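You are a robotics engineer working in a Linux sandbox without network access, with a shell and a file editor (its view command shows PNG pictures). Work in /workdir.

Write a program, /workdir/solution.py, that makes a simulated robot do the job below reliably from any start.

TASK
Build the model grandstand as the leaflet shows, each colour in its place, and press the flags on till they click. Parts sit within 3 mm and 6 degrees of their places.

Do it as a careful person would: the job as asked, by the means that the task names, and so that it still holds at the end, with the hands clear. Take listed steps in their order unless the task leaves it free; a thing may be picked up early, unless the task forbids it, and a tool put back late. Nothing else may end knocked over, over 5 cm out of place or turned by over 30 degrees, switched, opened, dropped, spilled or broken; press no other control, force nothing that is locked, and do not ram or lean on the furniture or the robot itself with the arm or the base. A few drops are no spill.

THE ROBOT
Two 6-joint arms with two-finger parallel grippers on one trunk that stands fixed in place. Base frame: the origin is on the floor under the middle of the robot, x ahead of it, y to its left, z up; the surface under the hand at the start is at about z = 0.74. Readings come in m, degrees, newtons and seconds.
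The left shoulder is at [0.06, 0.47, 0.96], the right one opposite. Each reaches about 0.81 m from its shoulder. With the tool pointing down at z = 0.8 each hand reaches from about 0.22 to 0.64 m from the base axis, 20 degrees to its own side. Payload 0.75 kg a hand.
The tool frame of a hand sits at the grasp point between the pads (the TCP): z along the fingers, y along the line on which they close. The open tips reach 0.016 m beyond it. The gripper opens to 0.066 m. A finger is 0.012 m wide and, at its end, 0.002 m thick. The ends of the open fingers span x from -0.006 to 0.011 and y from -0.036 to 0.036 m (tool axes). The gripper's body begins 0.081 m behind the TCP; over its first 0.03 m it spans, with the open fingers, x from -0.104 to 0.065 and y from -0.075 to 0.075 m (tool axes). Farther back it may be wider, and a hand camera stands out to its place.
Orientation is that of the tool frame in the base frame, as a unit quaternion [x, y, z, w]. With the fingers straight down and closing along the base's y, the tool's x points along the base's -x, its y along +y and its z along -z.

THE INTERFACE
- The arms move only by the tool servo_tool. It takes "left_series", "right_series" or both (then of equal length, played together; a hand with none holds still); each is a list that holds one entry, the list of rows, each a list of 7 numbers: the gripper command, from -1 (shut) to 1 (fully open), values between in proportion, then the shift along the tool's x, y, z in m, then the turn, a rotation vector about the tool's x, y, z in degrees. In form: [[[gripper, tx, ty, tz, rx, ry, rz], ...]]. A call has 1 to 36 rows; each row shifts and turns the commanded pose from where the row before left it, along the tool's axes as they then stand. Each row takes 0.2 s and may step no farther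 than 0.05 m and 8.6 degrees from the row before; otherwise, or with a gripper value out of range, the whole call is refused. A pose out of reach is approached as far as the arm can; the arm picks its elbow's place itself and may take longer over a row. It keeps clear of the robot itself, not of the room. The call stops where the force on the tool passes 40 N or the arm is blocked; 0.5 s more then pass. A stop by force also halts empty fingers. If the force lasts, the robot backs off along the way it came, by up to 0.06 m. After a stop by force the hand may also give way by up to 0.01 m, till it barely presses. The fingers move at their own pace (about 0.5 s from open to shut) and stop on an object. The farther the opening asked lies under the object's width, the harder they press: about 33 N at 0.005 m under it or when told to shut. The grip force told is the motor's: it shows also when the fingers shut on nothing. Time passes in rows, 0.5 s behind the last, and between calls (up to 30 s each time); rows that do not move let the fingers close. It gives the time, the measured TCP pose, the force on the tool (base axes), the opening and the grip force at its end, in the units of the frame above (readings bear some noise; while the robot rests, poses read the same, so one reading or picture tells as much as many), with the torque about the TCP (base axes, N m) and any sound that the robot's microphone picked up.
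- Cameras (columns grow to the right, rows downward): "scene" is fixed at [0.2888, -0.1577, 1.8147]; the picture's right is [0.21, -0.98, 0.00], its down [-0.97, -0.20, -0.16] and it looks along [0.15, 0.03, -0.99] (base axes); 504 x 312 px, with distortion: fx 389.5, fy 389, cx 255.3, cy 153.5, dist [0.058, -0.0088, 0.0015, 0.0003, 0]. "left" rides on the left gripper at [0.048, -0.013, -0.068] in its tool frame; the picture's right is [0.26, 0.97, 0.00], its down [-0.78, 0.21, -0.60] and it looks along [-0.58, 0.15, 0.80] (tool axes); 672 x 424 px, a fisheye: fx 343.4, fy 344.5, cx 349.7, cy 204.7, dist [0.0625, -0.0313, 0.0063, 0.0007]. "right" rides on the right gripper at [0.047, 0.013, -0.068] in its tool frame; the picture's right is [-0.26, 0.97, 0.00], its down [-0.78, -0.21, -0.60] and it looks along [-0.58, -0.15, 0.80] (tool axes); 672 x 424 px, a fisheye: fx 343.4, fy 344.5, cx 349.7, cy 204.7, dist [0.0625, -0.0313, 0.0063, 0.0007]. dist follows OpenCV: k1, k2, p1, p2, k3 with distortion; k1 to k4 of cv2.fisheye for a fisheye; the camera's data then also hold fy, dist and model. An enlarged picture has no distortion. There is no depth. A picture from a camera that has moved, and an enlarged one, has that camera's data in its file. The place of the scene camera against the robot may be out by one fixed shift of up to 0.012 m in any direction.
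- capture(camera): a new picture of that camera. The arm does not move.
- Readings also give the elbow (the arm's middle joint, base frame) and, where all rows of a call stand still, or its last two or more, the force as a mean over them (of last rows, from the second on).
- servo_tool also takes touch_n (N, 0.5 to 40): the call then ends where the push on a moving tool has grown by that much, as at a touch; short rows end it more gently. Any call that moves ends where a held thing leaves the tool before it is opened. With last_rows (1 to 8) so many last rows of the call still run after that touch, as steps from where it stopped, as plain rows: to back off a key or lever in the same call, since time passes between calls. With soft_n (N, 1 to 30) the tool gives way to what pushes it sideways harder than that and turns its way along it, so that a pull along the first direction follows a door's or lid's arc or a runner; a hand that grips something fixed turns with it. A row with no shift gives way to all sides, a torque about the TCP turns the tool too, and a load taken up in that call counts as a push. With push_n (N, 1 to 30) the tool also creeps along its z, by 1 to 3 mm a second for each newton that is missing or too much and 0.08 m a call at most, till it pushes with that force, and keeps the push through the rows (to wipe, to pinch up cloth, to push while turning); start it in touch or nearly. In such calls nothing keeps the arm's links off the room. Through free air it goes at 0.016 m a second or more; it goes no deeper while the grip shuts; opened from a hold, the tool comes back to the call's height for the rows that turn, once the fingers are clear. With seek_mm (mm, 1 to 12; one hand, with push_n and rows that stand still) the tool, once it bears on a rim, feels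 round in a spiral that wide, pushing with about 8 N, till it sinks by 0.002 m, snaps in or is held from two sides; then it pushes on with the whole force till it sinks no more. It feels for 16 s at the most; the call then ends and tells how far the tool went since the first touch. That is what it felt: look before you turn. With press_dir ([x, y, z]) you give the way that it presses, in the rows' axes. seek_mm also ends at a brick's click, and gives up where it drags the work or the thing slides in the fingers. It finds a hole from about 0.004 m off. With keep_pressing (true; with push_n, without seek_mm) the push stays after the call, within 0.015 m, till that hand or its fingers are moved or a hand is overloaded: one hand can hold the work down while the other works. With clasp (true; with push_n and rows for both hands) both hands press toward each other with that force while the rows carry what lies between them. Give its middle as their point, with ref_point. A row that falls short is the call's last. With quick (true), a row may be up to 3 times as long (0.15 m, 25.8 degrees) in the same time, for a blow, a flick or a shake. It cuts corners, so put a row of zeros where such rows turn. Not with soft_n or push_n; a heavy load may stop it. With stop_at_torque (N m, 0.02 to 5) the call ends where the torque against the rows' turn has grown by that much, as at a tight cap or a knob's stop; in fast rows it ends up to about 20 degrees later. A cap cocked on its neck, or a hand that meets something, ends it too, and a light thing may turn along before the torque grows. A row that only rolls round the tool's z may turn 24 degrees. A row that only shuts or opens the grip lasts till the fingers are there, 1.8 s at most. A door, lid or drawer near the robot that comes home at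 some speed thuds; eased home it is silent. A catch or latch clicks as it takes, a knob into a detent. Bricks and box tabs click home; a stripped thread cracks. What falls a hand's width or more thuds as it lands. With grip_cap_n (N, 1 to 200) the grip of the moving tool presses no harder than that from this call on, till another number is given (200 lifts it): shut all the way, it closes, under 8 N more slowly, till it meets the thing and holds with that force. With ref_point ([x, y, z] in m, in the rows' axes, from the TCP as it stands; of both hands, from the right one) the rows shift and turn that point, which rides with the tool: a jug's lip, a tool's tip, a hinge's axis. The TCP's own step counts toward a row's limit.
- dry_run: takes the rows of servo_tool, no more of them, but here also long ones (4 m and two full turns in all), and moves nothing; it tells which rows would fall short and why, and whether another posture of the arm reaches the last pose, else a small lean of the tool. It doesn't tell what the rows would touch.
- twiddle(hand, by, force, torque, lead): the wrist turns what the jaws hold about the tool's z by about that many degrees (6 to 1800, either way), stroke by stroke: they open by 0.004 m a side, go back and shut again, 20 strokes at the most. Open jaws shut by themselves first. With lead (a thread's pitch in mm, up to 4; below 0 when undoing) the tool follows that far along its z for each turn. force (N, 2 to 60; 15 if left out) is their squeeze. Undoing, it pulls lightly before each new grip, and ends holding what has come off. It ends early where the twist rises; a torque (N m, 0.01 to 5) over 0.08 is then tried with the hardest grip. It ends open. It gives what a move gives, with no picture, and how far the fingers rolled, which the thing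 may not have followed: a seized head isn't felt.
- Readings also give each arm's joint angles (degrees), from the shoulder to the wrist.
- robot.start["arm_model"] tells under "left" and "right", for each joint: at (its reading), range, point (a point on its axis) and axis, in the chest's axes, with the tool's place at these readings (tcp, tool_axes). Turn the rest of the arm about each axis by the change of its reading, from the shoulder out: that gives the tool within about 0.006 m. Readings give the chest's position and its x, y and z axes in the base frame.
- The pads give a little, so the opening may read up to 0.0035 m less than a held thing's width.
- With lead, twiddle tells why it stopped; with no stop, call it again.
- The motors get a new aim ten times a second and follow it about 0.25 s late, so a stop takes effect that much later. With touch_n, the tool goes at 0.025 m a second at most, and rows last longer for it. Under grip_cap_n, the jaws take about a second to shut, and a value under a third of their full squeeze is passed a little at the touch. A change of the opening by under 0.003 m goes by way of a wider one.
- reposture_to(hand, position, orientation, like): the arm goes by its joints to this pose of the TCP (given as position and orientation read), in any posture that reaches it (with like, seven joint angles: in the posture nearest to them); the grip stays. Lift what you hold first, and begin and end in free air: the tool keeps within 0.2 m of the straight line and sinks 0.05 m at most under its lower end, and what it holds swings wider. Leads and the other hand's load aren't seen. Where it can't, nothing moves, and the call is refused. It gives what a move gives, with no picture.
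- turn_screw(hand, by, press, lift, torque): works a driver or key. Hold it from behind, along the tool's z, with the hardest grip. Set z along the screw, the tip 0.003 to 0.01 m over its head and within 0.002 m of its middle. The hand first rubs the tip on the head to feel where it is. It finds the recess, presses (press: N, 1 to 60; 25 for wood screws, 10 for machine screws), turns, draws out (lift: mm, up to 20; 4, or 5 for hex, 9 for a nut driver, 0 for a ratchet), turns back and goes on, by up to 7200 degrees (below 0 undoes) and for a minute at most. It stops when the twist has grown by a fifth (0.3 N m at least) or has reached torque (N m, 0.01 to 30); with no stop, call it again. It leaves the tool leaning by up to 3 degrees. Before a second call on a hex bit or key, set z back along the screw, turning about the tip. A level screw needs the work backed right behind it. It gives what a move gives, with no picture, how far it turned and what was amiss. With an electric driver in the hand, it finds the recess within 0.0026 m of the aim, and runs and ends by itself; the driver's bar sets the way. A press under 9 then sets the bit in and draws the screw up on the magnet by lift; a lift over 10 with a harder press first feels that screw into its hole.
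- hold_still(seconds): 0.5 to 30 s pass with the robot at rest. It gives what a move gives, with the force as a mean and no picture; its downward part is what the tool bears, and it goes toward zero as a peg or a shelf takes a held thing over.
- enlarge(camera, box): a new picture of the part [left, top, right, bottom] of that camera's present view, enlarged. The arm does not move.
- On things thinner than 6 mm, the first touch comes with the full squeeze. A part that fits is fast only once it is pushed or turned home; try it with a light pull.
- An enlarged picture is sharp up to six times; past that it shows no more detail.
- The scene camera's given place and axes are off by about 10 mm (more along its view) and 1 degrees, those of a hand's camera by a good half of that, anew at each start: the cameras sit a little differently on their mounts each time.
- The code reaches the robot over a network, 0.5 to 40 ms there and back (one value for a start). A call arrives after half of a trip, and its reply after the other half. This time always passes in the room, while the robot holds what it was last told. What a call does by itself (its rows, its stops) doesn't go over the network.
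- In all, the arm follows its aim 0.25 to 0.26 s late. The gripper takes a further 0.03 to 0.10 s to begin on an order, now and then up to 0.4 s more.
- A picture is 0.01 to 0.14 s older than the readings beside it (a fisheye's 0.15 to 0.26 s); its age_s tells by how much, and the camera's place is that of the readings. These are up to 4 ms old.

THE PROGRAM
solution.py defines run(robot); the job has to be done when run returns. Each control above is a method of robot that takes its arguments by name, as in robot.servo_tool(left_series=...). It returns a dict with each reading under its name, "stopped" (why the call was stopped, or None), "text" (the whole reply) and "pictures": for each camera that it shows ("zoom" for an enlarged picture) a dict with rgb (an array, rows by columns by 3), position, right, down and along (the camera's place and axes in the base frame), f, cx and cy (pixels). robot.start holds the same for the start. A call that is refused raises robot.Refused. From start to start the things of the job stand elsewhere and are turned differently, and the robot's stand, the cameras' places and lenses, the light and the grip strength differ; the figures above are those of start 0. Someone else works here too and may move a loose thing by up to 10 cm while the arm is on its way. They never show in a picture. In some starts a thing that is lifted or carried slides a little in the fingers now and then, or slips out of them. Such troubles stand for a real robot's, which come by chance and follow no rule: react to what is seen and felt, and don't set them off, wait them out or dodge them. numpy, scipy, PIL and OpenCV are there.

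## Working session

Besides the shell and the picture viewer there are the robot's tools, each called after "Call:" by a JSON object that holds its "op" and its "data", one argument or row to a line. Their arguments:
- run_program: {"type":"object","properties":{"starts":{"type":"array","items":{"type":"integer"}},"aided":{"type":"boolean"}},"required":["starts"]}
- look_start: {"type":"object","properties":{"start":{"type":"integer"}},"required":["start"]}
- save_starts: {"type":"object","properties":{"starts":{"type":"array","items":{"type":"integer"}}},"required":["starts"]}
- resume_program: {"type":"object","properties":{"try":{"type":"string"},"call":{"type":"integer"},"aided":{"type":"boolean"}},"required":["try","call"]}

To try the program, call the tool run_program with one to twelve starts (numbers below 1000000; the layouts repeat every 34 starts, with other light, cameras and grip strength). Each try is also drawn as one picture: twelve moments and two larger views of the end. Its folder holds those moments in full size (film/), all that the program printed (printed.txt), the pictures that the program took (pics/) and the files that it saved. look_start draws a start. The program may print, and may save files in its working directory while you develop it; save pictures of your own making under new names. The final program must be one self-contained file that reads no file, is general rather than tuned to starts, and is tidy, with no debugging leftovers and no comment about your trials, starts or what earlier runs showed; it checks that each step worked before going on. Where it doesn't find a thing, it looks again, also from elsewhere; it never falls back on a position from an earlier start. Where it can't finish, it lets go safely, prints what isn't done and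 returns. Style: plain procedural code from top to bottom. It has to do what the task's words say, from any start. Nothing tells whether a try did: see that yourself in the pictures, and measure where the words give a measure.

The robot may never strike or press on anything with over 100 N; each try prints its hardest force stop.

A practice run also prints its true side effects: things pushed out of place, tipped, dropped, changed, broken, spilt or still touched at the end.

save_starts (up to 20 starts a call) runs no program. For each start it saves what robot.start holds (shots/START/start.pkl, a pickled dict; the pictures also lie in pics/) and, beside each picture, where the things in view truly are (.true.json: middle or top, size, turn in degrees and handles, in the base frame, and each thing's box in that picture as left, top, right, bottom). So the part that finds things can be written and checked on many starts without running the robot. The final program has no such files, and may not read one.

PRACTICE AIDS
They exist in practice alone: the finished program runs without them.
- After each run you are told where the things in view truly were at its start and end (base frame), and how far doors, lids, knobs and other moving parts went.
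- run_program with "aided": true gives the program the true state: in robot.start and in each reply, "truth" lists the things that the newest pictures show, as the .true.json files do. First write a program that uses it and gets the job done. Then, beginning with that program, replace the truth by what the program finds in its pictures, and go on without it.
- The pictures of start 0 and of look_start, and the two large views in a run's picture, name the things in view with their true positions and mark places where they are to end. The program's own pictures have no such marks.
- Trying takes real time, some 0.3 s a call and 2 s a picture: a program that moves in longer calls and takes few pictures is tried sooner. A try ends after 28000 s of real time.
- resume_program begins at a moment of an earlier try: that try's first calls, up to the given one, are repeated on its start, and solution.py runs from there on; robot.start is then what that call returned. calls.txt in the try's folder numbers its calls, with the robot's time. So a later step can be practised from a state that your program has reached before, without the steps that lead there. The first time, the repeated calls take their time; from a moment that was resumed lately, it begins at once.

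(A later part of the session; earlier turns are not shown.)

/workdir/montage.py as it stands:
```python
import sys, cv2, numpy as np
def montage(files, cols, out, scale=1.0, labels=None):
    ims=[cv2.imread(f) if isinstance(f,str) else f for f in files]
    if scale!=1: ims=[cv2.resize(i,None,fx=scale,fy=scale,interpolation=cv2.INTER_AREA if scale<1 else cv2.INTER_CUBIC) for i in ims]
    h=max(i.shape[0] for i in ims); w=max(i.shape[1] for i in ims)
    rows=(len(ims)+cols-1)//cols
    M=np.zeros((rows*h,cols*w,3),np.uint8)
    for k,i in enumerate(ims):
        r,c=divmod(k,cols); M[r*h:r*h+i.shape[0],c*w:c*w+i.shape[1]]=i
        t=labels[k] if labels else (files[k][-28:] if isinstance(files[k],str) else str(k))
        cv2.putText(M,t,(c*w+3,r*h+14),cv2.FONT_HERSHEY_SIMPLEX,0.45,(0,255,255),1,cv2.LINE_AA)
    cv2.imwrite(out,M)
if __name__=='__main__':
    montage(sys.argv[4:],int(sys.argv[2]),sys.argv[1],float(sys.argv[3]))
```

View /tmp/m.png

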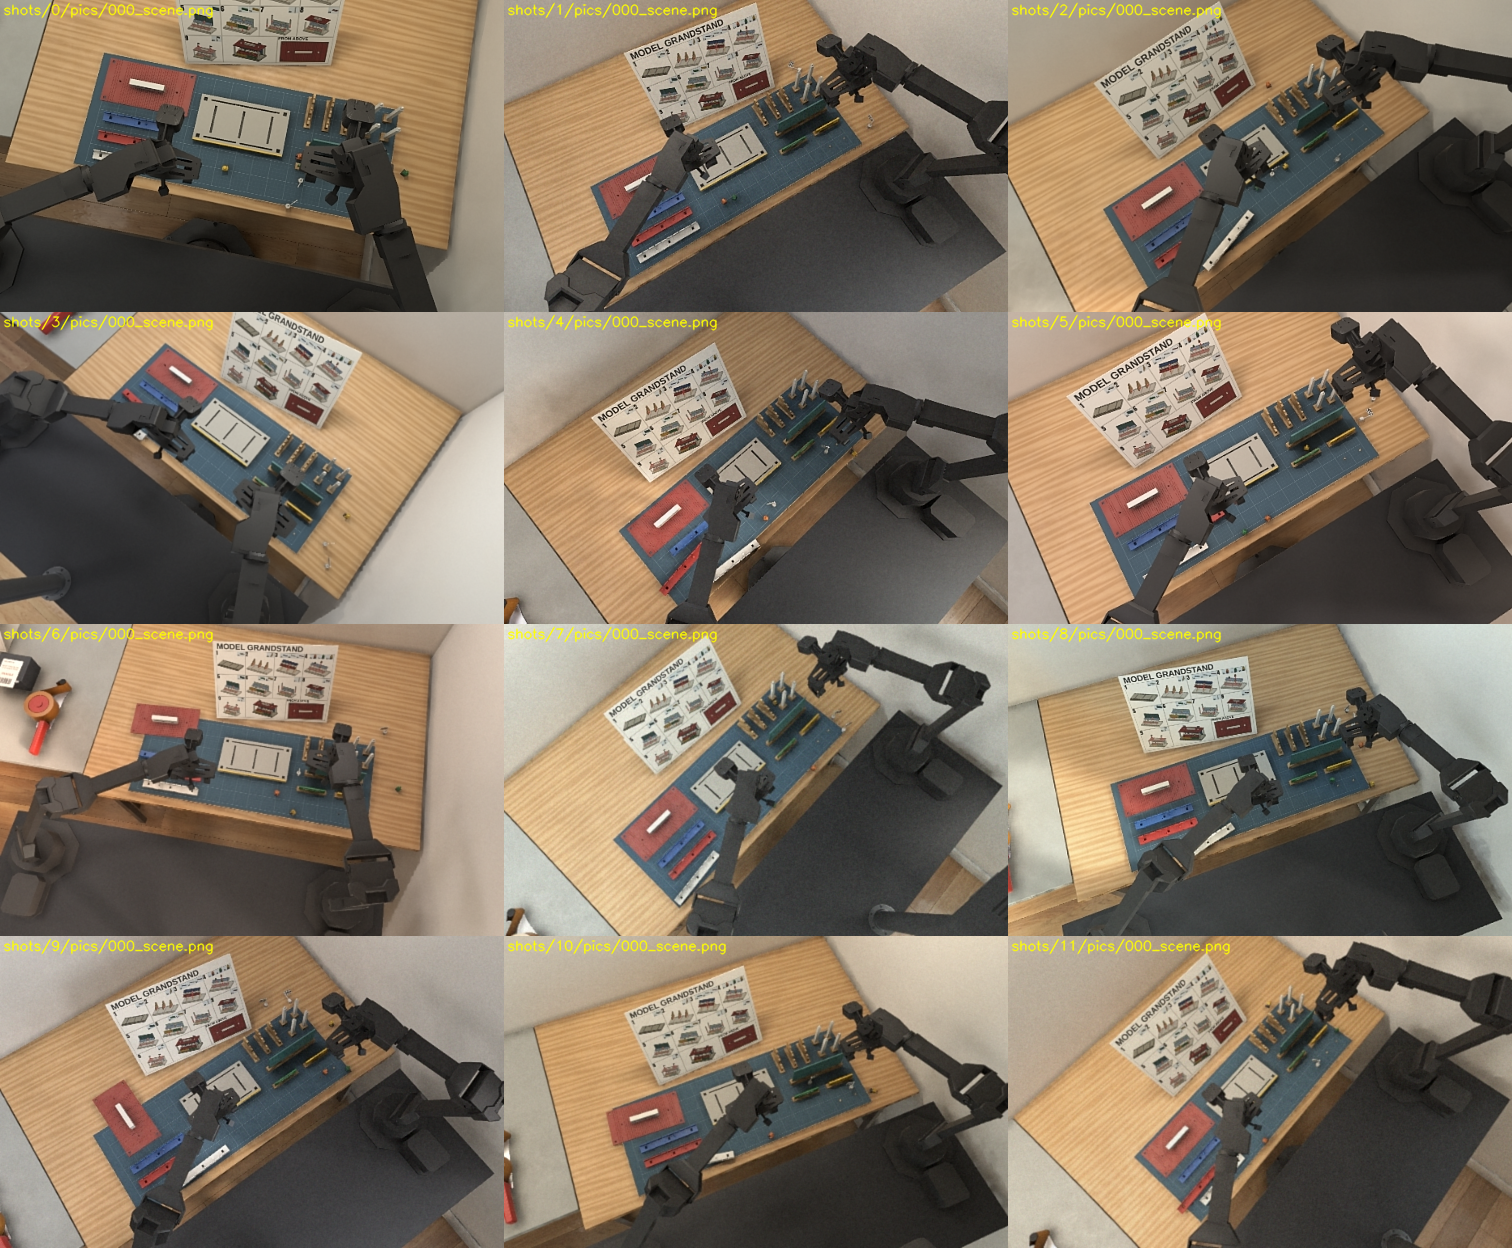

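```bash
cd /workdir; cat > solution.py <<'E'
import numpy as np, pickle, json
from scipy.spatial.transform import Rotation as Rot

def run(robot):
    st = robot.start
    S = {'r': st}
    def pose(h):
        r = S['r']
        return np.array(r[h+'_position']), Rot.from_quat(r[h+'_orientation'])
    def move(h, p, R, g=1.0):
        p0, R0 = pose(h)
        d = np.array(p)-p0; w = (R0.inv()*R).as_rotvec(degrees=True)
        n = int(max(1, np.ceil(np.linalg.norm(d)/0.03), np.ceil(np.linalg.norm(w)/7)))
        rows=[]
        for i in range(n):
            Ri = R0*Rot.from_rotvec(w*i/n, degrees=True)
            rows.append([g, *Ri.inv().apply(d/n), *(w/n)])
        r = robot.servo_tool(**{h+'_series':[[list(map(float,x)) for x in rows]]})
        S['r']=r
        p1,R1=pose(h)
        print(h,'err',np.round((p1-p)*1000,1), np.round((R1*R.inv()).as_rotvec(degrees=True),2), r['stopped'], list(r.get('pictures',{}).keys()))
        return r
    down = Rot.from_matrix(np.array([[-1,0,0],[0,1,0],[0,0,-1]]).T)
    r=move('left',[0.35,0.35,1.05],down)
    print(r['text'])
    print(r.keys())
    r=robot.capture(camera='scene')
    print(r['text']); print(r.keys())
    r=robot.enlarge(camera='scene',box=[120,0,290,105])
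    print(r['text']); print(r.keys(), {k:(v if k!='rgb' else v.shape) for k,v in r['pictures']['zoom'].items()})
    print(json.dumps(r.get('truth')))
    move('right',[0.35,-0.1,1.0],down*Rot.from_euler('y',0,degrees=True))
    robot.capture(camera='right')
    move('right',[0.45,-0.1,1.0],down*Rot.from_euler('y',-20,degrees=True))
    r=robot.capture(camera='right')
    print(json.dumps(r.get('truth')))
E
```

```text
(no output)
```

Call:
{"op": "run_program", "data": {
  "starts": [1],
  "aided": true
}}

```text
start 1: the program ran to its end; ended at 7 s after 7 calls; force stops 0; side effects: none; picture: runs/003_start1/film.png
truly, at the start (base frame, m): stepped frame middle [0.495, -0.255, 0.78], turned -90.0 degrees; stepped frame middle [0.495, -0.307, 0.78], turned -90.0 degrees; stepped frame middle [0.495, -0.359, 0.78], turned -90.0 degrees; seat row middle [0.316, 0.205, 0.755], turned -90.0 degrees; spectator figure middle [0.451, -0.591, 0.754], turned 69.0 degrees; seat row middle [0.262, 0.205, 0.755], turned -90.0 degrees; spectator figure middle [0.282, -0.032, 0.76], turned 131.0 degrees; seat row middle [0.37, 0.205, 0.755], turned -90.0 degrees; spectator figure middle [0.288, 0.001, 0.76], turned 94.0 degrees; wall panel middle [0.4, -0.365, 0.796], turned -90.0 degrees; advert board middle [0.338, -0.43, 0.762], turned -90.0 degrees; advert board middle [0.338, -0.295, 0.762], turned -90.0 degrees; roof post middle [0.465, -0.42, 0.806], turned -90.0 degrees; roof post middle [0.465, -0.472, 0.806], turned -90.0 degrees; roof post middle [0.52, -0.42, 0.806], turned -90.0 degrees; roof post middle [0.52, -0.472, 0.806], turned -90.0 degrees
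truly, at the end (base frame, m): stepped frame middle [0.495, -0.255, 0.78], turned -90.0 degrees; stepped frame middle [0.495, -0.307, 0.78], turned -90.0 degrees; stepped frame middle [0.495, -0.359, 0.78], turned -90.0 degrees; seat row middle [0.316, 0.205, 0.755], turned -90.0 degrees; spectator figure middle [0.451, -0.591, 0.754], turned 69.0 degrees; seat row middle [0.262, 0.205, 0.755], turned -90.0 degrees; spectator figure middle [0.282, -0.032, 0.76], turned 131.0 degrees; seat row middle [0.37, 0.205, 0.755], turned -90.0 degrees; spectator figure middle [0.288, 0.001, 0.76], turned 94.0 degrees; wall panel middle [0.4, -0.365, 0.796], turned -90.0 degrees; advert board middle [0.338, -0.43, 0.762], turned -90.0 degrees; advert board middle [0.338, -0.295, 0.762], turned -90.0 degrees; roof post middle [0.465, -0.42, 0.806], turned -90.0 degrees; roof post middle [0.465, -0.472, 0.806], turned -90.0 degrees; roof post middle [0.52, -0.42, 0.806], turned -90.0 degrees; roof post middle [0.52, -0.472, 0.806], turned -90.0 degrees
, -0.472, 0.806], "size": [0.01, 0.01, 0.121], "yaw": -90.0, "tilt": 0, "foot_top_z": [0.746, 0.867]}]
right err [-1.2 -2.2 -1.8] [-0.8   0.23  0.  ] None []
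right err [-1.6  1.2 -0.2] [0.07 0.19 0.25] None []
[{"name": "stepped frame", "centre": [0.495, -0.255, 0.78], "size": [0.006, 0.078, 0.069], "yaw": -90.0, "tilt": 0, "foot_top_z": [0.746, 0.815]}, {"name": "stepped frame", "centre": [0.495, -0.307, 0.78], "size": [0.006, 0.078, 0.069], "yaw": -90.0, "tilt": 0, "foot_top_z": [0.746, 0.815]}, {"name": "stepped frame", "centre": [0.495, -0.359, 0.78], "size": [0.006, 0.078, 0.069], "yaw": -90.0, "tilt": 0, "foot_top_z": [0.746, 0.815]}, {"name": "seat row", "centre": [0.316, 0.205, 0.755], "size": [0.2, 0.024, 0.019], "yaw": -90.0, "tilt": 0, "foot_top_z": [0.746, 0.765]}, {"name": "spectator figure", "centre": [0.451, -0.591, 0.754], "size": [0.015, 0.018, 0.028], "yaw": 69.0, "tilt": 0, "foot_top_z": [0.74, 0.768]}, {"name": "seat row", "centre": [0.262, 0.205, 0.755], "size": [0.2, 0.024, 0.019], "yaw": -90.0, "tilt": 0, "foot_top_z": [0.746, 0.765]}, {"name": "spectator figure", "centre": [0.282, -0.032, 0.76], "size": [0.015, 0.018, 0.028], "yaw": 131.0, "tilt": 0, "foot_top_z": [0.746, 0.774]}, {"name": "seat row", "centre": [0.37, 0.205, 0.755], "size": [0.2, 0.024, 0.019], "yaw": -90.0, "tilt": 0, "foot_top_z": [0.746, 0.765]}, {"name": "spectator figure", "centre": [0.288, 0.001, 0.76], "size": [0.015, 0.018, 0.028], "yaw": 94.0, "tilt": 0, "foot_top_z": [0.746, 0.774]}, {"name": "wall panel", "centre": [0.4, -0.365, 0.796], "size": [0.194, 0.004, 0.1], "yaw": -90.0, "tilt": 0, "foot_top_z": [0.746, 0.846]}, {"name": "advert board", "centre": [0.338, -0.43, 0.762], "size": [0.092, 0.004, 0.032], "yaw": -90.0, "tilt": 0, "foot_top_z": [0.746, 0.778]}, {"name": "advert board", "centre": [0.338, -0.295, 0.762], "size": [0.092, 0.004, 0.032], "yaw": -90.0, "tilt": 0, "foot_top_z": [0.746, 0.778]}, {"name": "roof post",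 "centre": [0.465, -0.42, 0.806], "size": [0.01, 0.01, 0.121], "yaw": -90.0, "tilt": 0, "foot_top_z": [0.746, 0.867]}, {"name": "roof post", "centre": [0.465, -0.472, 0.806], "size": [0.01, 0.01, 0.121], "yaw": -90.0, "tilt": 0, "foot_top_z": [0.746, 0.867]}, {"name": "roof post", "centre": [0.52, -0.42, 0.806], "size": [0.01, 0.01, 0.121], "yaw": -90.0, "tilt": 0, "foot_top_z": [0.746, 0.867]}, {"name": "roof post", "centre": [0.52, -0.472, 0.806], "size": [0.01, 0.01, 0.121], "yaw": -90.0, "tilt": 0, "foot_top_z": [0.746, 0.867]}]
```

```bash
cd /workdir; ls runs/003_start1 runs/003_start1/*/; cut -c1-400 runs/003_start1/printed.txt; cat runs/003_start1/calls.txt | cut -c1-300
```

```text
runs/003_start1:
calls.txt
film
film.png
pics
printed.txt
solution.py

runs/003_start1/film/:
00_0s.png
01_0s.png
02_0s.png
03_3s.png
04_3s.png
05_3s.png
06_3s.png
07_3s.png
08_3s.png
09_7s.png
10_7s.png
11_7s.png

runs/003_start1/pics/:
000_left.json
000_left.png
000_right.json
000_right.png
000_scene.json
000_scene.png
002_scene.json
002_scene.png
003_zoom.json
003_zoom.png
005_right.json
005_right.png
007_right.json
007_right.png
left err [ 0.4 -1.2 -2.1] [-0.34  0.23  0.11] None []
t: 2.9
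left_position: [0.3504, 0.3488, 1.0479]
left_orientation: [-0.001, 1.0, -0.003, -0.002]
left_ft_force: [7.9, -3.7, 3.1]
left_ft_torque: [0.05, -0.05, 0.03]
left_width: 0.066
left_gripper_force: 0.1
left_joint angles: [22.4, -8.4, 0.0, 101.8, 0.4, 86.7, 22.4]
left_elbow: [0.0739, 0.4639, 1.265]
right_position: [0.3101, -0.3936, 1.0369]
right_orientation: [0.002, 1.0, -0.003, -0.005]
right_ft_force: [-1.5, -0.4, -0.4]
right_ft_torque: [0.05, -0.08, 0.01]
right_width: 0.066
right_gripper_force: 0.1
right_joint angles: [17.0, -17.8, 0.0, 113.0, -0.1, 85.5, 17.2]
right_elbow: [0.027, -0.4801, 1.264]
left joints allow a turn about the tool's z of: [190.0, -150.0]
chest position: [0.0002, 0.0001, 0.9603]
chest axes: [[1.0, 0.0, 0.0], [0.0, 1.0, 0.0], [0.0, 0.0, 1.0]]
dict_keys(['stopped', 'text', 't', 'left_position', 'left_orientation', 'left_ft_force', 'left_ft_torque', 'left_width', 'left_gripper_force', 'left_joint angles', 'left_elbow', 'right_position', 'right_orientation', 'right_ft_force', 'right_ft_torque', 'right_width', 'right_gripper_force', 'right_joint angles', 'right_elbow', "left joints allow a turn about the tool's z of", 'chest position', 'ch
taken
dict_keys(['stopped', 'text', 'taken', 'truth', 'pictures'])
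2.99 times; it has an f, cx and cy of its own
dict_keys(['stopped', 'text', '2.99 times; it has an f, cx and cy of its own', 'truth', 'pictures']) {'position': array([0.0551, 0.0063, 1.7995]), 'right': array([-0.5246, -0.8514,  0.    ]), 'down': array([-0.8026,  0.4945, -0.3336]), 'along': array([ 0.284 , -0.175 , -0.9427]), 'f': 974.0, 'cx': 400.5, 'cy': 455.6, 'age_s': 0.102, 'rgb': (313, 504, 3)}
[{"name": "stepped frame", "centre": [0.495, -0.255, 0.78], "size": [0.006, 0.078, 0.069], "yaw": -90.0, "tilt": 0, "foot_top_z": [0.746, 0.815]}, {"name": "stepped frame", "centre": [0.495, -0.307, 0.78], "size": [0.006, 0.078, 0.069], "yaw": -90.0, "tilt": 0, "foot_top_z": [0.746, 0.815]}, {"name": "stepped frame", "centre": [0.495, -0.359, 0.78], "size": [0.006, 0.078, 0.069], "yaw": -90.0, "ti
right err [-1.2 -2.2 -1.8] [-0.8   0.23  0.  ] None []
right err [-1.6  1.2 -0.2] [0.07 0.19 0.25] None []
[{"name": "stepped frame", "centre": [0.495, -0.255, 0.78], "size": [0.006, 0.078, 0.069], "yaw": -90.0, "tilt": 0, "foot_top_z": [0.746, 0.815]}, {"name": "stepped frame", "centre": [0.495, -0.307, 0.78], "size": [0.006, 0.078, 0.069], "yaw": -90.0, "tilt": 0, "foot_top_z": [0.746, 0.815]}, {"name": "stepped frame", "centre": [0.495, -0.359, 0.78], "size": [0.006, 0.078, 0.069], "yaw": -90.0, "ti
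1 2.9 s servo_tool
2 2.9 s capture
3 2.9 s enlarge
4 5.5 s servo_tool
5 5.5 s capture
6 6.8 s servo_tool
7 6.8 s capture
```

View /workdir/runs/003_start1/film.png

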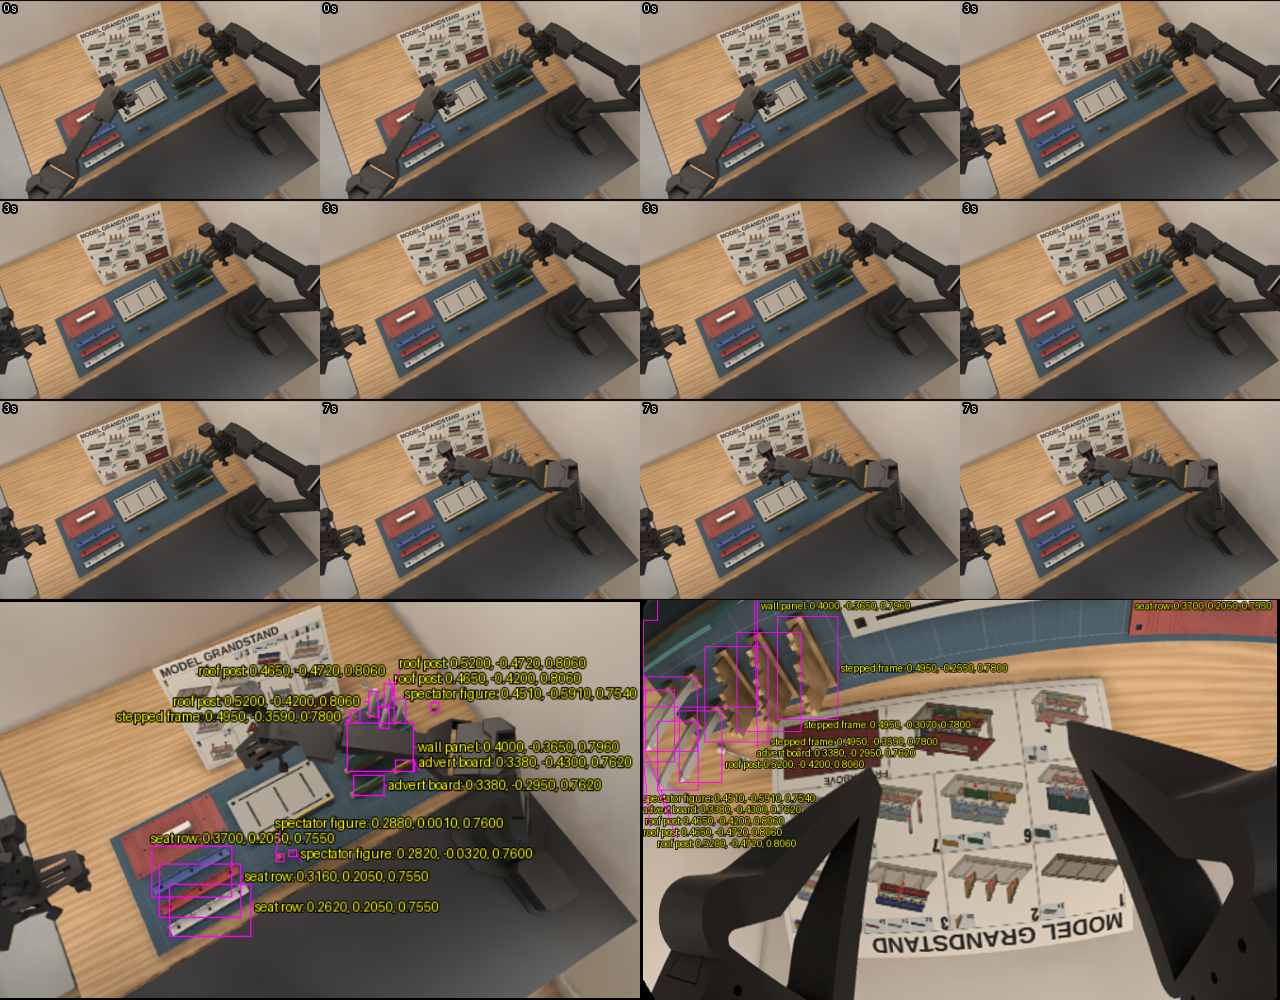

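```bash
cd /workdir; python3 montage.py /tmp/m.png 2 1.2 runs/003_start1/pics/003_zoom.png runs/003_start1/pics/002_scene.png runs/003_start1/pics/005_right.png runs/003_start1/pics/007_right.png
```

```text
(no output)
```

View /tmp/m.png

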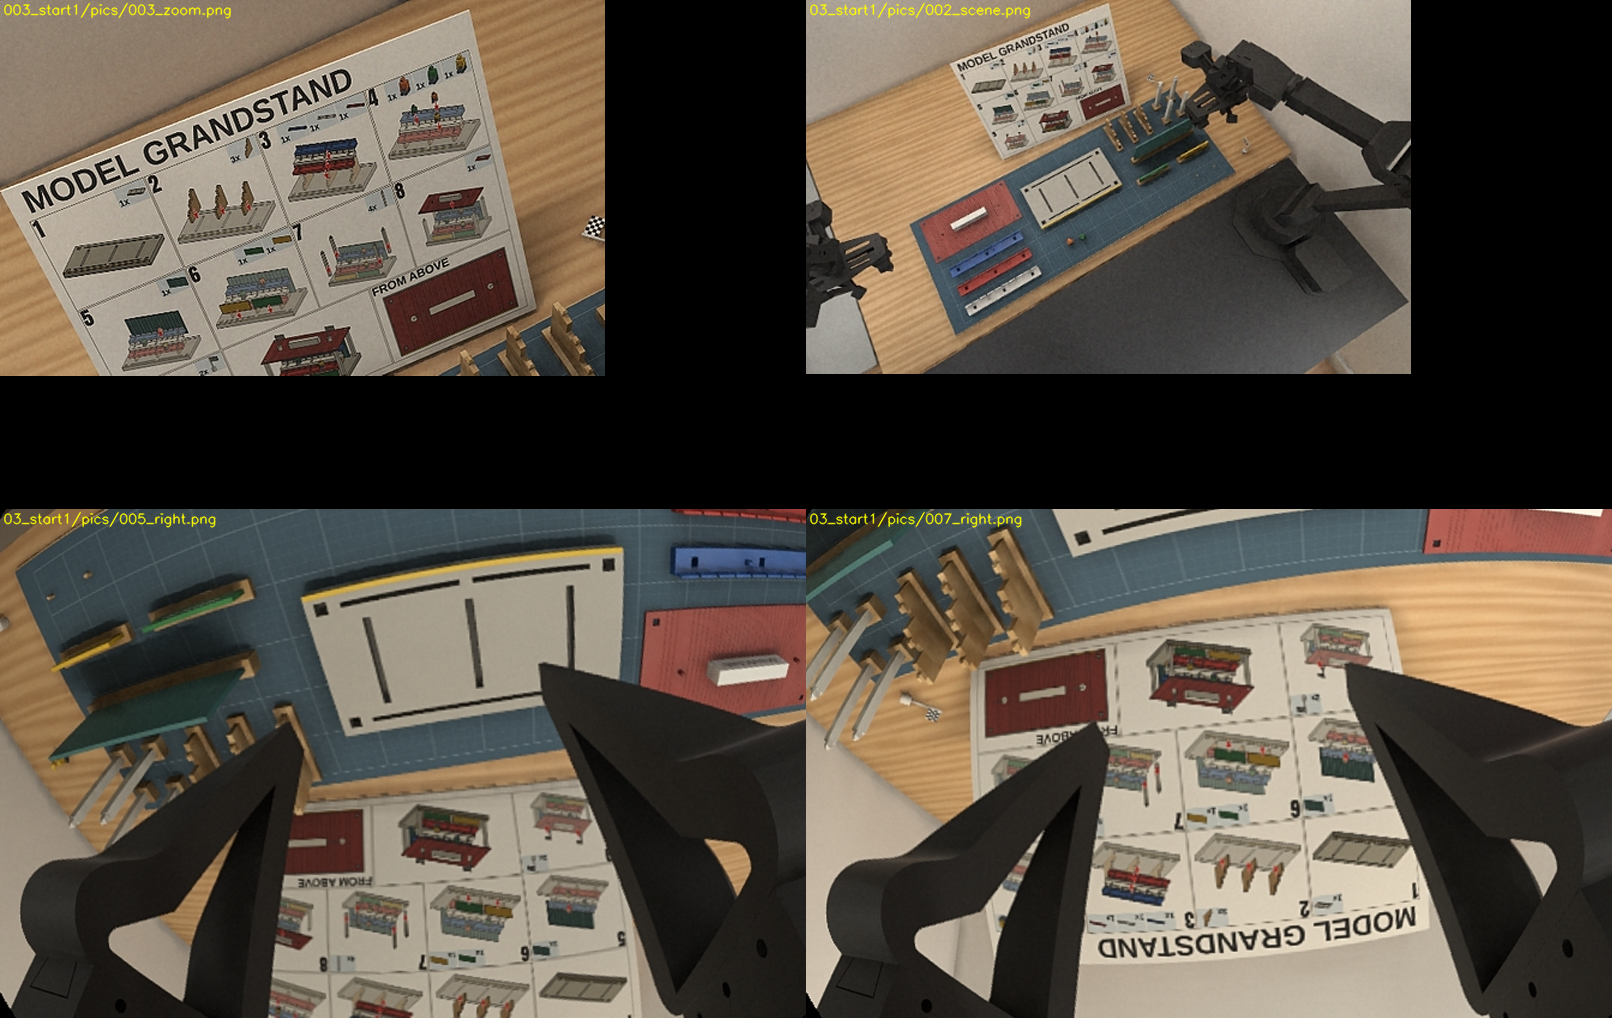

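```bash
cd /workdir; cat > solution.py <<'E'
import numpy as np, pickle, json, cv2
from scipy.spatial.transform import Rotation as Rot

def run(robot):
    st = robot.start
    S = {'r': st}
    def pose(h):
        r = S['r']
        return np.array(r[h+'_position']), Rot.from_quat(r[h+'_orientation'])
    def move(h, p, R, g=1.0):
        p0, R0 = pose(h)
        d = np.array(p)-p0; w = (R0.inv()*R).as_rotvec(degrees=True)
        n = int(max(1, np.ceil(np.linalg.norm(d)/0.03), np.ceil(np.linalg.norm(w)/7)))
        rows=[]
        for i in range(n):
            Ri = R0*Rot.from_rotvec(w*i/n, degrees=True)
            rows.append([g, *Ri.inv().apply(d/n), *(w/n)])
        r = robot.servo_tool(**{h+'_series':[[list(map(float,x)) for x in rows]]})
        S['r']=r
        p1,R1=pose(h)
        print(h,'err',np.round((p1-p)*1000,1), np.round((R1*R.inv()).as_rotvec(degrees=True),2), r['stopped'], list(r.get('pictures',{}).keys()))
        return r
    down = Rot.from_matrix(np.array([[-1,0,0],[0,1,0],[0,0,-1]]).T)
    r=move('left',[0.30,0.40,1.05],down)
    move('right',[0.40,-0.08,1.12],down*Rot.from_euler('y',-45,degrees=True))
    r=robot.capture(camera='right')
    for y in [0,70,140]:
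        for x in [170,270,370,470]:
            r=robot.enlarge(camera='right',box=[x,y+40,x+130,y+122])
            print(r['text'], {k:(v if k!='rgb' else v.shape) for k,v in r['pictures']['zoom'].items()})
E
```

```text
(no output)
```

Call:
{"op": "run_program", "data": {
  "starts": [1]
}}

```text
start 1: the program ran to its end; ended at 6 s after 15 calls; force stops 0; side effects: none; picture: runs/004_start1/film.png
truly, at the start (base frame, m): stepped frame middle [0.495, -0.255, 0.78], turned -90.0 degrees; stepped frame middle [0.495, -0.307, 0.78], turned -90.0 degrees; stepped frame middle [0.495, -0.359, 0.78], turned -90.0 degrees; seat row middle [0.316, 0.205, 0.755], turned -90.0 degrees; spectator figure middle [0.451, -0.591, 0.754], turned 69.0 degrees; seat row middle [0.262, 0.205, 0.755], turned -90.0 degrees; spectator figure middle [0.282, -0.032, 0.76], turned 131.0 degrees; seat row middle [0.37, 0.205, 0.755], turned -90.0 degrees; spectator figure middle [0.288, 0.001, 0.76], turned 94.0 degrees; wall panel middle [0.4, -0.365, 0.796], turned -90.0 degrees; advert board middle [0.338, -0.43, 0.762], turned -90.0 degrees; advert board middle [0.338, -0.295, 0.762], turned -90.0 degrees; roof post middle [0.465, -0.42, 0.806], turned -90.0 degrees; roof post middle [0.465, -0.472, 0.806], turned -90.0 degrees; roof post middle [0.52, -0.42, 0.806], turned -90.0 degrees; roof post middle [0.52, -0.472, 0.806], turned -90.0 degrees
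truly, at the end (base frame, m): stepped frame middle [0.495, -0.255, 0.78], turned -90.0 degrees; stepped frame middle [0.495, -0.307, 0.78], turned -90.0 degrees; stepped frame middle [0.495, -0.359, 0.78], turned -90.0 degrees; seat row middle [0.316, 0.205, 0.755], turned -90.0 degrees; spectator figure middle [0.451, -0.591, 0.754], turned 69.0 degrees; seat row middle [0.262, 0.205, 0.755], turned -90.0 degrees; spectator figure middle [0.282, -0.032, 0.76], turned 131.0 degrees; seat row middle [0.37, 0.205, 0.755], turned -90.0 degrees; spectator figure middle [0.288, 0.001, 0.76], turned 94.0 degrees; wall panel middle [0.4, -0.365, 0.796], turned -90.0 degrees; advert board middle [0.338, -0.295, 0.762], turned -90.0 degrees; roof post middle [0.465, -0.42, 0.806], turned -90.0 degrees; roof post middle [0.465, -0.472, 0.806], turned -90.0 degrees; roof post middle [0.52, -0.42, 0.806], turned -90.0 degrees; roof post middle [0.52, -0.472, 0.806], turned -90.0 degrees; grandstand roof middle [0.478, 0.205, 0.759], turned -90.0 degrees
f': 1170.5, 'cx': -431.6, 'cy': 845.7, 'age_s': 0.207, 'rgb': (672, 672, 3)}
4.50 times; it has an f, cx and cy of its own {'position': array([ 0.3161, -0.0677,  1.1306]), 'right': array([0.1777, 0.9696, 0.1678]), 'down': array([ 0.1312, -0.1924,  0.9725]), 'along': array([ 0.9753, -0.1508, -0.1613]), 'f': 1544.3, 'cx': 896.8, 'cy': 600.1, 'age_s': 0.183, 'rgb': (672, 672, 3)}
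5.00 times; it has an f, cx and cy of its own {'position': array([ 0.3162, -0.0677,  1.1306]), 'right': array([0.1777, 0.9696, 0.1679]), 'down': array([ 0.131 , -0.1924,  0.9725]), 'along': array([ 0.9753, -0.1509, -0.1612]), 'f': 1717.0, 'cx': 413.3, 'cy': 612.4, 'age_s': 0.203, 'rgb': (672, 672, 3)}
4.73 times; it has an f, cx and cy of its own {'position': array([ 0.3162, -0.0676,  1.1306]), 'right': array([0.1777, 0.9696, 0.1679]), 'down': array([ 0.1309, -0.1924,  0.9725]), 'along': array([ 0.9753, -0.1509, -0.161 ]), 'f': 1622.6, 'cx': -95.8, 'cy': 607.0, 'age_s': 0.19, 'rgb': (672, 672, 3)}
3.73 times; it has an f, cx and cy of its own {'position': array([ 0.3162, -0.0676,  1.1306]), 'right': array([0.1777, 0.9696, 0.1679]), 'down': array([ 0.1308, -0.1924,  0.9725]), 'along': array([ 0.9753, -0.1509, -0.161 ]), 'f': 1282.3, 'cx': -465.4, 'cy': 574.8, 'age_s': 0.2, 'rgb': (672, 672, 3)}
4.59 times; it has an f, cx and cy of its own {'position': array([ 0.3162, -0.0676,  1.1307]), 'right': array([0.1777, 0.9696, 0.1679]), 'down': array([ 0.1307, -0.1924,  0.9726]), 'along': array([ 0.9753, -0.1509, -0.1609]), 'f': 1576.7, 'cx': 901.5, 'cy': 253.8, 'age_s': 0.186, 'rgb': (672, 672, 3)}
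5.08 times; it has an f, cx and cy of its own {'position': array([ 0.3162, -0.0676,  1.1307]), 'right': array([0.1777, 0.9696, 0.1679]), 'down': array([ 0.1307, -0.1924,  0.9726]), 'along': array([ 0.9753, -0.1509, -0.1608]), 'f': 1742.9, 'cx': 413.3, 'cy': 250.9, 'age_s': 0.206, 'rgb': (672, 672, 3)}
4.81 times; it has an f, cx and cy of its own {'position': array([ 0.3162, -0.0676,  1.1307]), 'right': array([0.1777, 0.9696, 0.1679]), 'down': array([ 0.1306, -0.1924,  0.9726]), 'along': array([ 0.9753, -0.1509, -0.1608]), 'f': 1652.9, 'cx': -98.4, 'cy': 252.1, 'age_s': 0.183, 'rgb': (672, 672, 3)}
3.85 times; it has an f, cx and cy of its own {'position': array([ 0.3162, -0.0676,  1.1307]), 'right': array([0.1777, 0.9696, 0.1679]), 'down': array([ 0.1306, -0.1924,  0.9726]), 'along': array([ 0.9753, -0.1509, -0.1608]), 'f': 1322.9, 'cx': -480.1, 'cy': 260.5, 'age_s': 0.203, 'rgb': (672, 672, 3)}
```

```bash
cd /workdir; python3 - <<'E'
import cv2,glob
from montage import montage
fs=sorted(glob.glob('runs/004_start1/pics/0*_zoom.png'))
ims=[cv2.imread('runs/004_start1/pics/003_right.png')]+[cv2.imread(f) for f in fs]
ims=[cv2.rotate(i,cv2.ROTATE_180) for i in ims]
montage(ims,4,'/tmp/m.png',0.6)
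E
```

```text
[ WARN:0@0.007] global loadsave.cpp:275 findDecoder imread_('runs/004_start1/pics/003_right.png'): can't open/read file: check file path/integrity
Traceback (most recent call last):
  File "<stdin>", line 6, in <module>
  File "/workdir/montage.py", line 4, in montage
    if scale!=1: ims=[cv2.resize(i,None,fx=scale,fy=scale,interpolation=cv2.INTER_AREA if scale<1 else cv2.INTER_CUBIC) for i in ims]
                      ~~~~~~~~~~^^^^^^^^^^^^^^^^^^^^^^^^^^^^^^^^^^^^^^^^^^^^^^^^^^^^^^^^^^^^^^^^^^^^^^^^^^^^^^^^^^^^^^^
cv2.error: OpenCV(4.12.0) /io/opencv/modules/imgproc/src/resize.cpp:4208: error: (-215:Assertion failed) !ssize.empty() in function 'resize'
```

View /tmp/m.png

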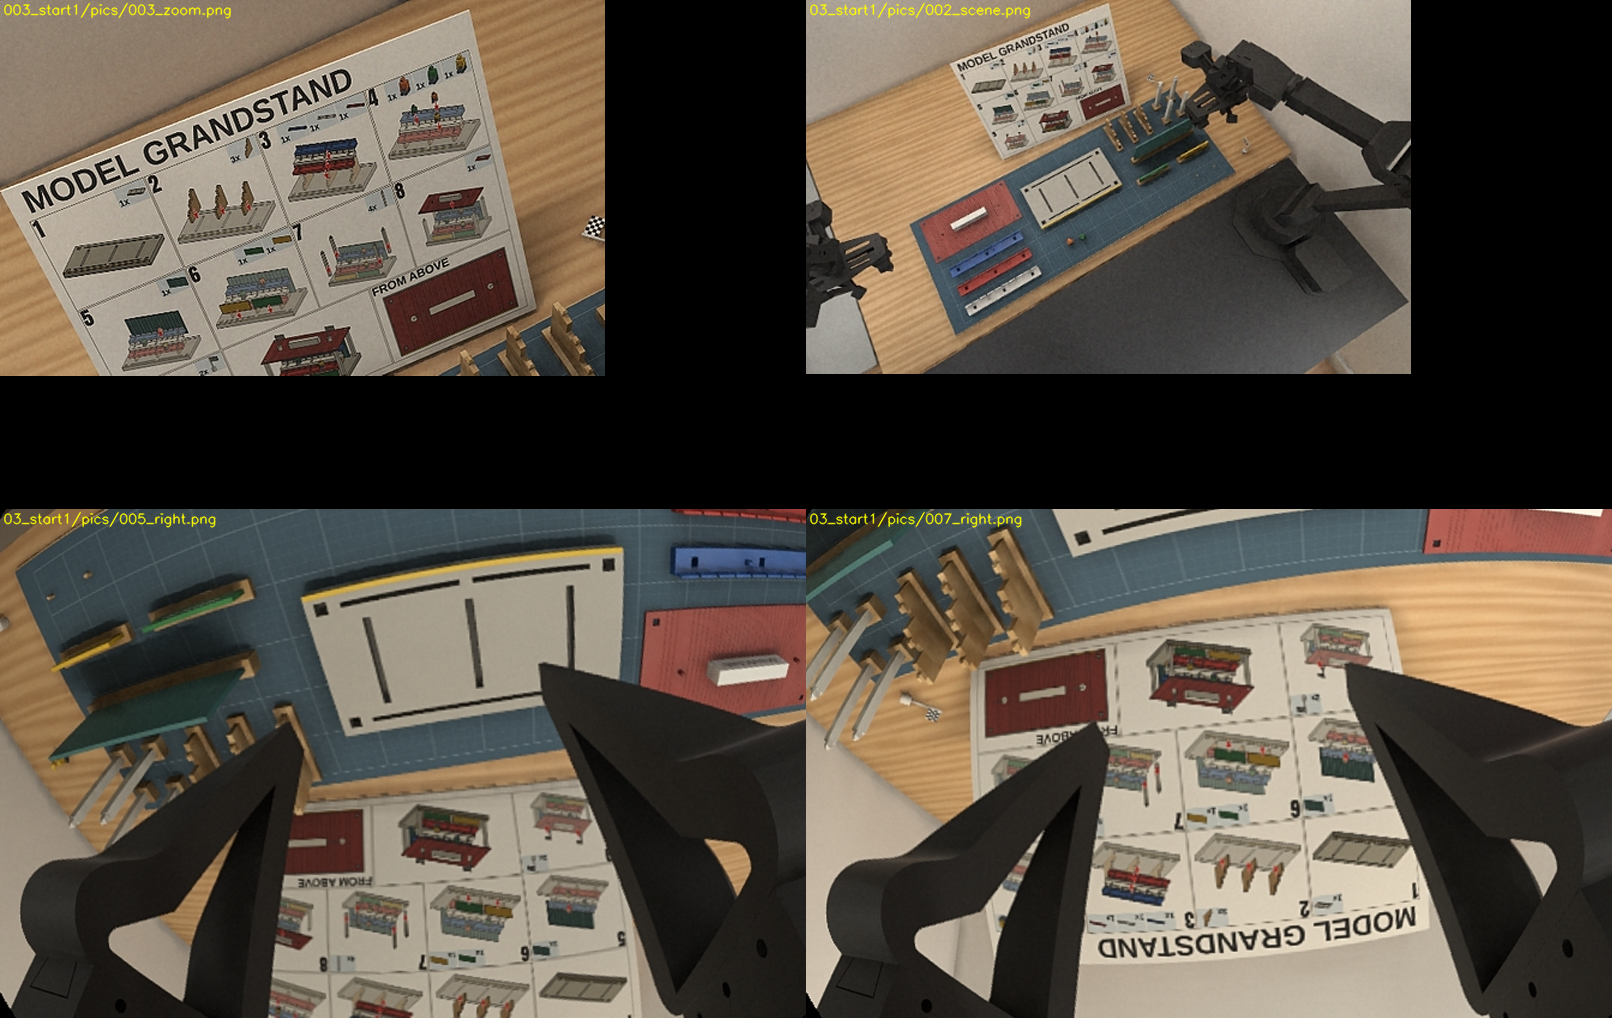

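```bash
cd /workdir; ls runs/004_start1/pics; mkdir -p dev; cat > dev/lib0.py <<'E'
import numpy as np, pickle, json, cv2
from scipy.spatial.transform import Rotation as Rot
S = {}
DOWN = Rot.from_matrix(np.array([[-1,0,0],[0,1,0],[0,0,-1]]).T)
def yawR(a, tilt=0): return Rot.from_euler('z',a,degrees=True)*DOWN*Rot.from_euler('y',tilt,degrees=True)
def pose(h):
    r = S['r']
    return np.array(r[h+'_position']), Rot.from_quat(r[h+'_orientation'])
def move(h, p, R, g=None, step=0.03, **kw):
    robot=S['robot']
    if g is None: g=S.get('g'+h,1.0)
    S['g'+h]=g
    p0, R0 = pose(h)
    d = np.array(p)-p0; w = (R0.inv()*R).as_rotvec(degrees=True)
    n = int(max(1, np.ceil(np.linalg.norm(d)/step), np.ceil(np.linalg.norm(w)/7)))
    rows=[]
    for i in range(n):
        Ri = R0*Rot.from_rotvec(w*i/n, degrees=True)
        rows.append([g, *Ri.inv().apply(d/n), *(w/n)])
    r = robot.servo_tool(**{h+'_series':[[list(map(float,x)) for x in rows]]}, **kw)
    S['r']=r
    p1,R1=pose(h)
    print(h,'err',np.round((p1-p)*1000,1), np.round((R1*R.inv()).as_rotvec(degrees=True),2), r['stopped'], r[h+'_ft_force'])
    return r
def project(c,P):
    P=np.atleast_2d(P)-c['position']
    x,y,z=P@c['right'],P@c['down'],P@c['along']
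    a,b=x/z,y/z
    if c.get('model')=='fisheye':
        r=np.hypot(x,y); th=np.arctan2(r,z); k=c['dist']
        td=th*(1+k[0]*th**2+k[1]*th**4+k[2]*th**6+k[3]*th**8)
        a,b=x/r*td,y/r*td
    elif c.get('model')=='radial':
        k=c['dist']; r2=a*a+b*b; s=1+k[0]*r2+k[1]*r2*r2+k[4]*r2**3
        a,b=a*s+2*k[2]*a*b+k[3]*(r2+2*a*a), b*s+k[2]*(r2+2*b*b)+2*k[3]*a*b
    return np.c_[c['f']*a+c['cx'], c.get('fy',c['f'])*b+c['cy']]
def cap(cam):
    r=S['robot'].capture(camera=cam); S['cam'+cam]=r['pictures'][cam]; S['truth']=r.get('truth'); return r['pictures'][cam]
def zoom(cam,P,half):
    u,v=project(S['cam'+cam],P)[0]
    H,W=S['cam'+cam]['rgb'].shape[:2]
    u=np.clip(u,half,W-half); v=np.clip(v,half,H-half)
    r=S['robot'].enlarge(camera=cam,box=[int(u-half),int(v-half),int(u+half),int(v+half)])
    return r['pictures']['zoom']
E
cat > dev/e1.py <<'E'
def run(robot):
    S['robot']=robot; S['r']=robot.start
    move('left',[0.30,0.40,1.05],DOWN)
    move('right',[0.45,-0.08,1.08],yawR(0,-22))
    c=cap('right')
    for y in [20,110,200]:
        for x in [200,300,400]:
            r=robot.enlarge(camera='right',box=[x,y,x+115,y+115])
E
cat dev/lib0.py dev/e1.py > solution.py
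```

```text
000_left.json
000_left.png
000_right.json
000_right.png
000_scene.json
000_scene.png
004_right.json
004_right.png
005_zoom.json
005_zoom.png
006_zoom.json
006_zoom.png
007_zoom.json
007_zoom.png
008_zoom.json
008_zoom.png
009_zoom.json
009_zoom.png
010_zoom.json
010_zoom.png
011_zoom.json
011_zoom.png
012_zoom.json
012_zoom.png
013_zoom.json
013_zoom.png
014_zoom.json
014_zoom.png
015_zoom.json
015_zoom.png
016_zoom.json
016_zoom.png
```

Call:
{"op": "run_program", "data": {
  "starts": [1]
}}

```text
start 1: the program ran to its end; ended at 6 s after 12 calls; force stops 0; side effects: none; picture: runs/005_start1/film.png
truly, at the start (base frame, m): stepped frame middle [0.495, -0.255, 0.78], turned -90.0 degrees; stepped frame middle [0.495, -0.307, 0.78], turned -90.0 degrees; stepped frame middle [0.495, -0.359, 0.78], turned -90.0 degrees; seat row middle [0.316, 0.205, 0.755], turned -90.0 degrees; spectator figure middle [0.451, -0.591, 0.754], turned 69.0 degrees; seat row middle [0.262, 0.205, 0.755], turned -90.0 degrees; spectator figure middle [0.282, -0.032, 0.76], turned 131.0 degrees; seat row middle [0.37, 0.205, 0.755], turned -90.0 degrees; spectator figure middle [0.288, 0.001, 0.76], turned 94.0 degrees; wall panel middle [0.4, -0.365, 0.796], turned -90.0 degrees; advert board middle [0.338, -0.43, 0.762], turned -90.0 degrees; advert board middle [0.338, -0.295, 0.762], turned -90.0 degrees; roof post middle [0.465, -0.42, 0.806], turned -90.0 degrees; roof post middle [0.465, -0.472, 0.806], turned -90.0 degrees; roof post middle [0.52, -0.42, 0.806], turned -90.0 degrees; roof post middle [0.52, -0.472, 0.806], turned -90.0 degrees
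truly, at the end (base frame, m): stepped frame middle [0.495, -0.255, 0.78], turned -90.0 degrees; stepped frame middle [0.495, -0.307, 0.78], turned -90.0 degrees; stepped frame middle [0.495, -0.359, 0.78], turned -90.0 degrees; seat row middle [0.316, 0.205, 0.755], turned -90.0 degrees; spectator figure middle [0.451, -0.591, 0.754], turned 69.0 degrees; seat row middle [0.262, 0.205, 0.755], turned -90.0 degrees; spectator figure middle [0.282, -0.032, 0.76], turned 131.0 degrees; seat row middle [0.37, 0.205, 0.755], turned -90.0 degrees; spectator figure middle [0.288, 0.001, 0.76], turned 94.0 degrees; wall panel middle [0.4, -0.365, 0.796], turned -90.0 degrees; advert board middle [0.338, -0.43, 0.762], turned -90.0 degrees; advert board middle [0.338, -0.295, 0.762], turned -90.0 degrees; roof post middle [0.465, -0.42, 0.806], turned -90.0 degrees; roof post middle [0.465, -0.472, 0.806], turned -90.0 degrees; roof post middle [0.52, -0.42, 0.806], turned -90.0 degrees; roof post middle [0.52, -0.472, 0.806], turned -90.0 degrees
left err [ 1.1 -0.2 -1.4] [-0.69 -0.11  0.34] None [6.6, -2.2, 2.9]
right err [-0.5 -0.6 -3.2] [-0.58  0.44  0.  ] None [-9.9, -12.6, -8.3]
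```

```bash
cd /workdir; cat > mm.py <<'E'
import cv2,glob,sys
from montage import montage
# usage: mm.py run cols scale rot [idx...]
run=glob.glob('runs/%03d_*'%int(sys.argv[1]))[0]
fs=sorted(glob.glob(run+'/pics/*.png'),key=lambda f:int(f.split('/')[-1].split('_')[0]))
fs=[f for f in fs if '/000_' not in f]
if len(sys.argv)>5:
    ids=[]
    for a in sys.argv[5:]:
        if '-' in a: x,y=a.split('-'); ids+=list(range(int(x),int(y)+1))
        else: ids.append(int(a))
    fs=[f for f in fs if int(f.split('/')[-1].split('_')[0]) in ids]
ims=[cv2.imread(f) for f in fs]
if int(sys.argv[4]): ims=[cv2.rotate(i,cv2.ROTATE_180) for i in ims]
montage(ims,int(sys.argv[2]),'/tmp/m.png',float(sys.argv[3]),[f.split('/')[-1] for f in fs])
E
python3 mm.py 5 4 0.6 1
```

```text
(no output)
```

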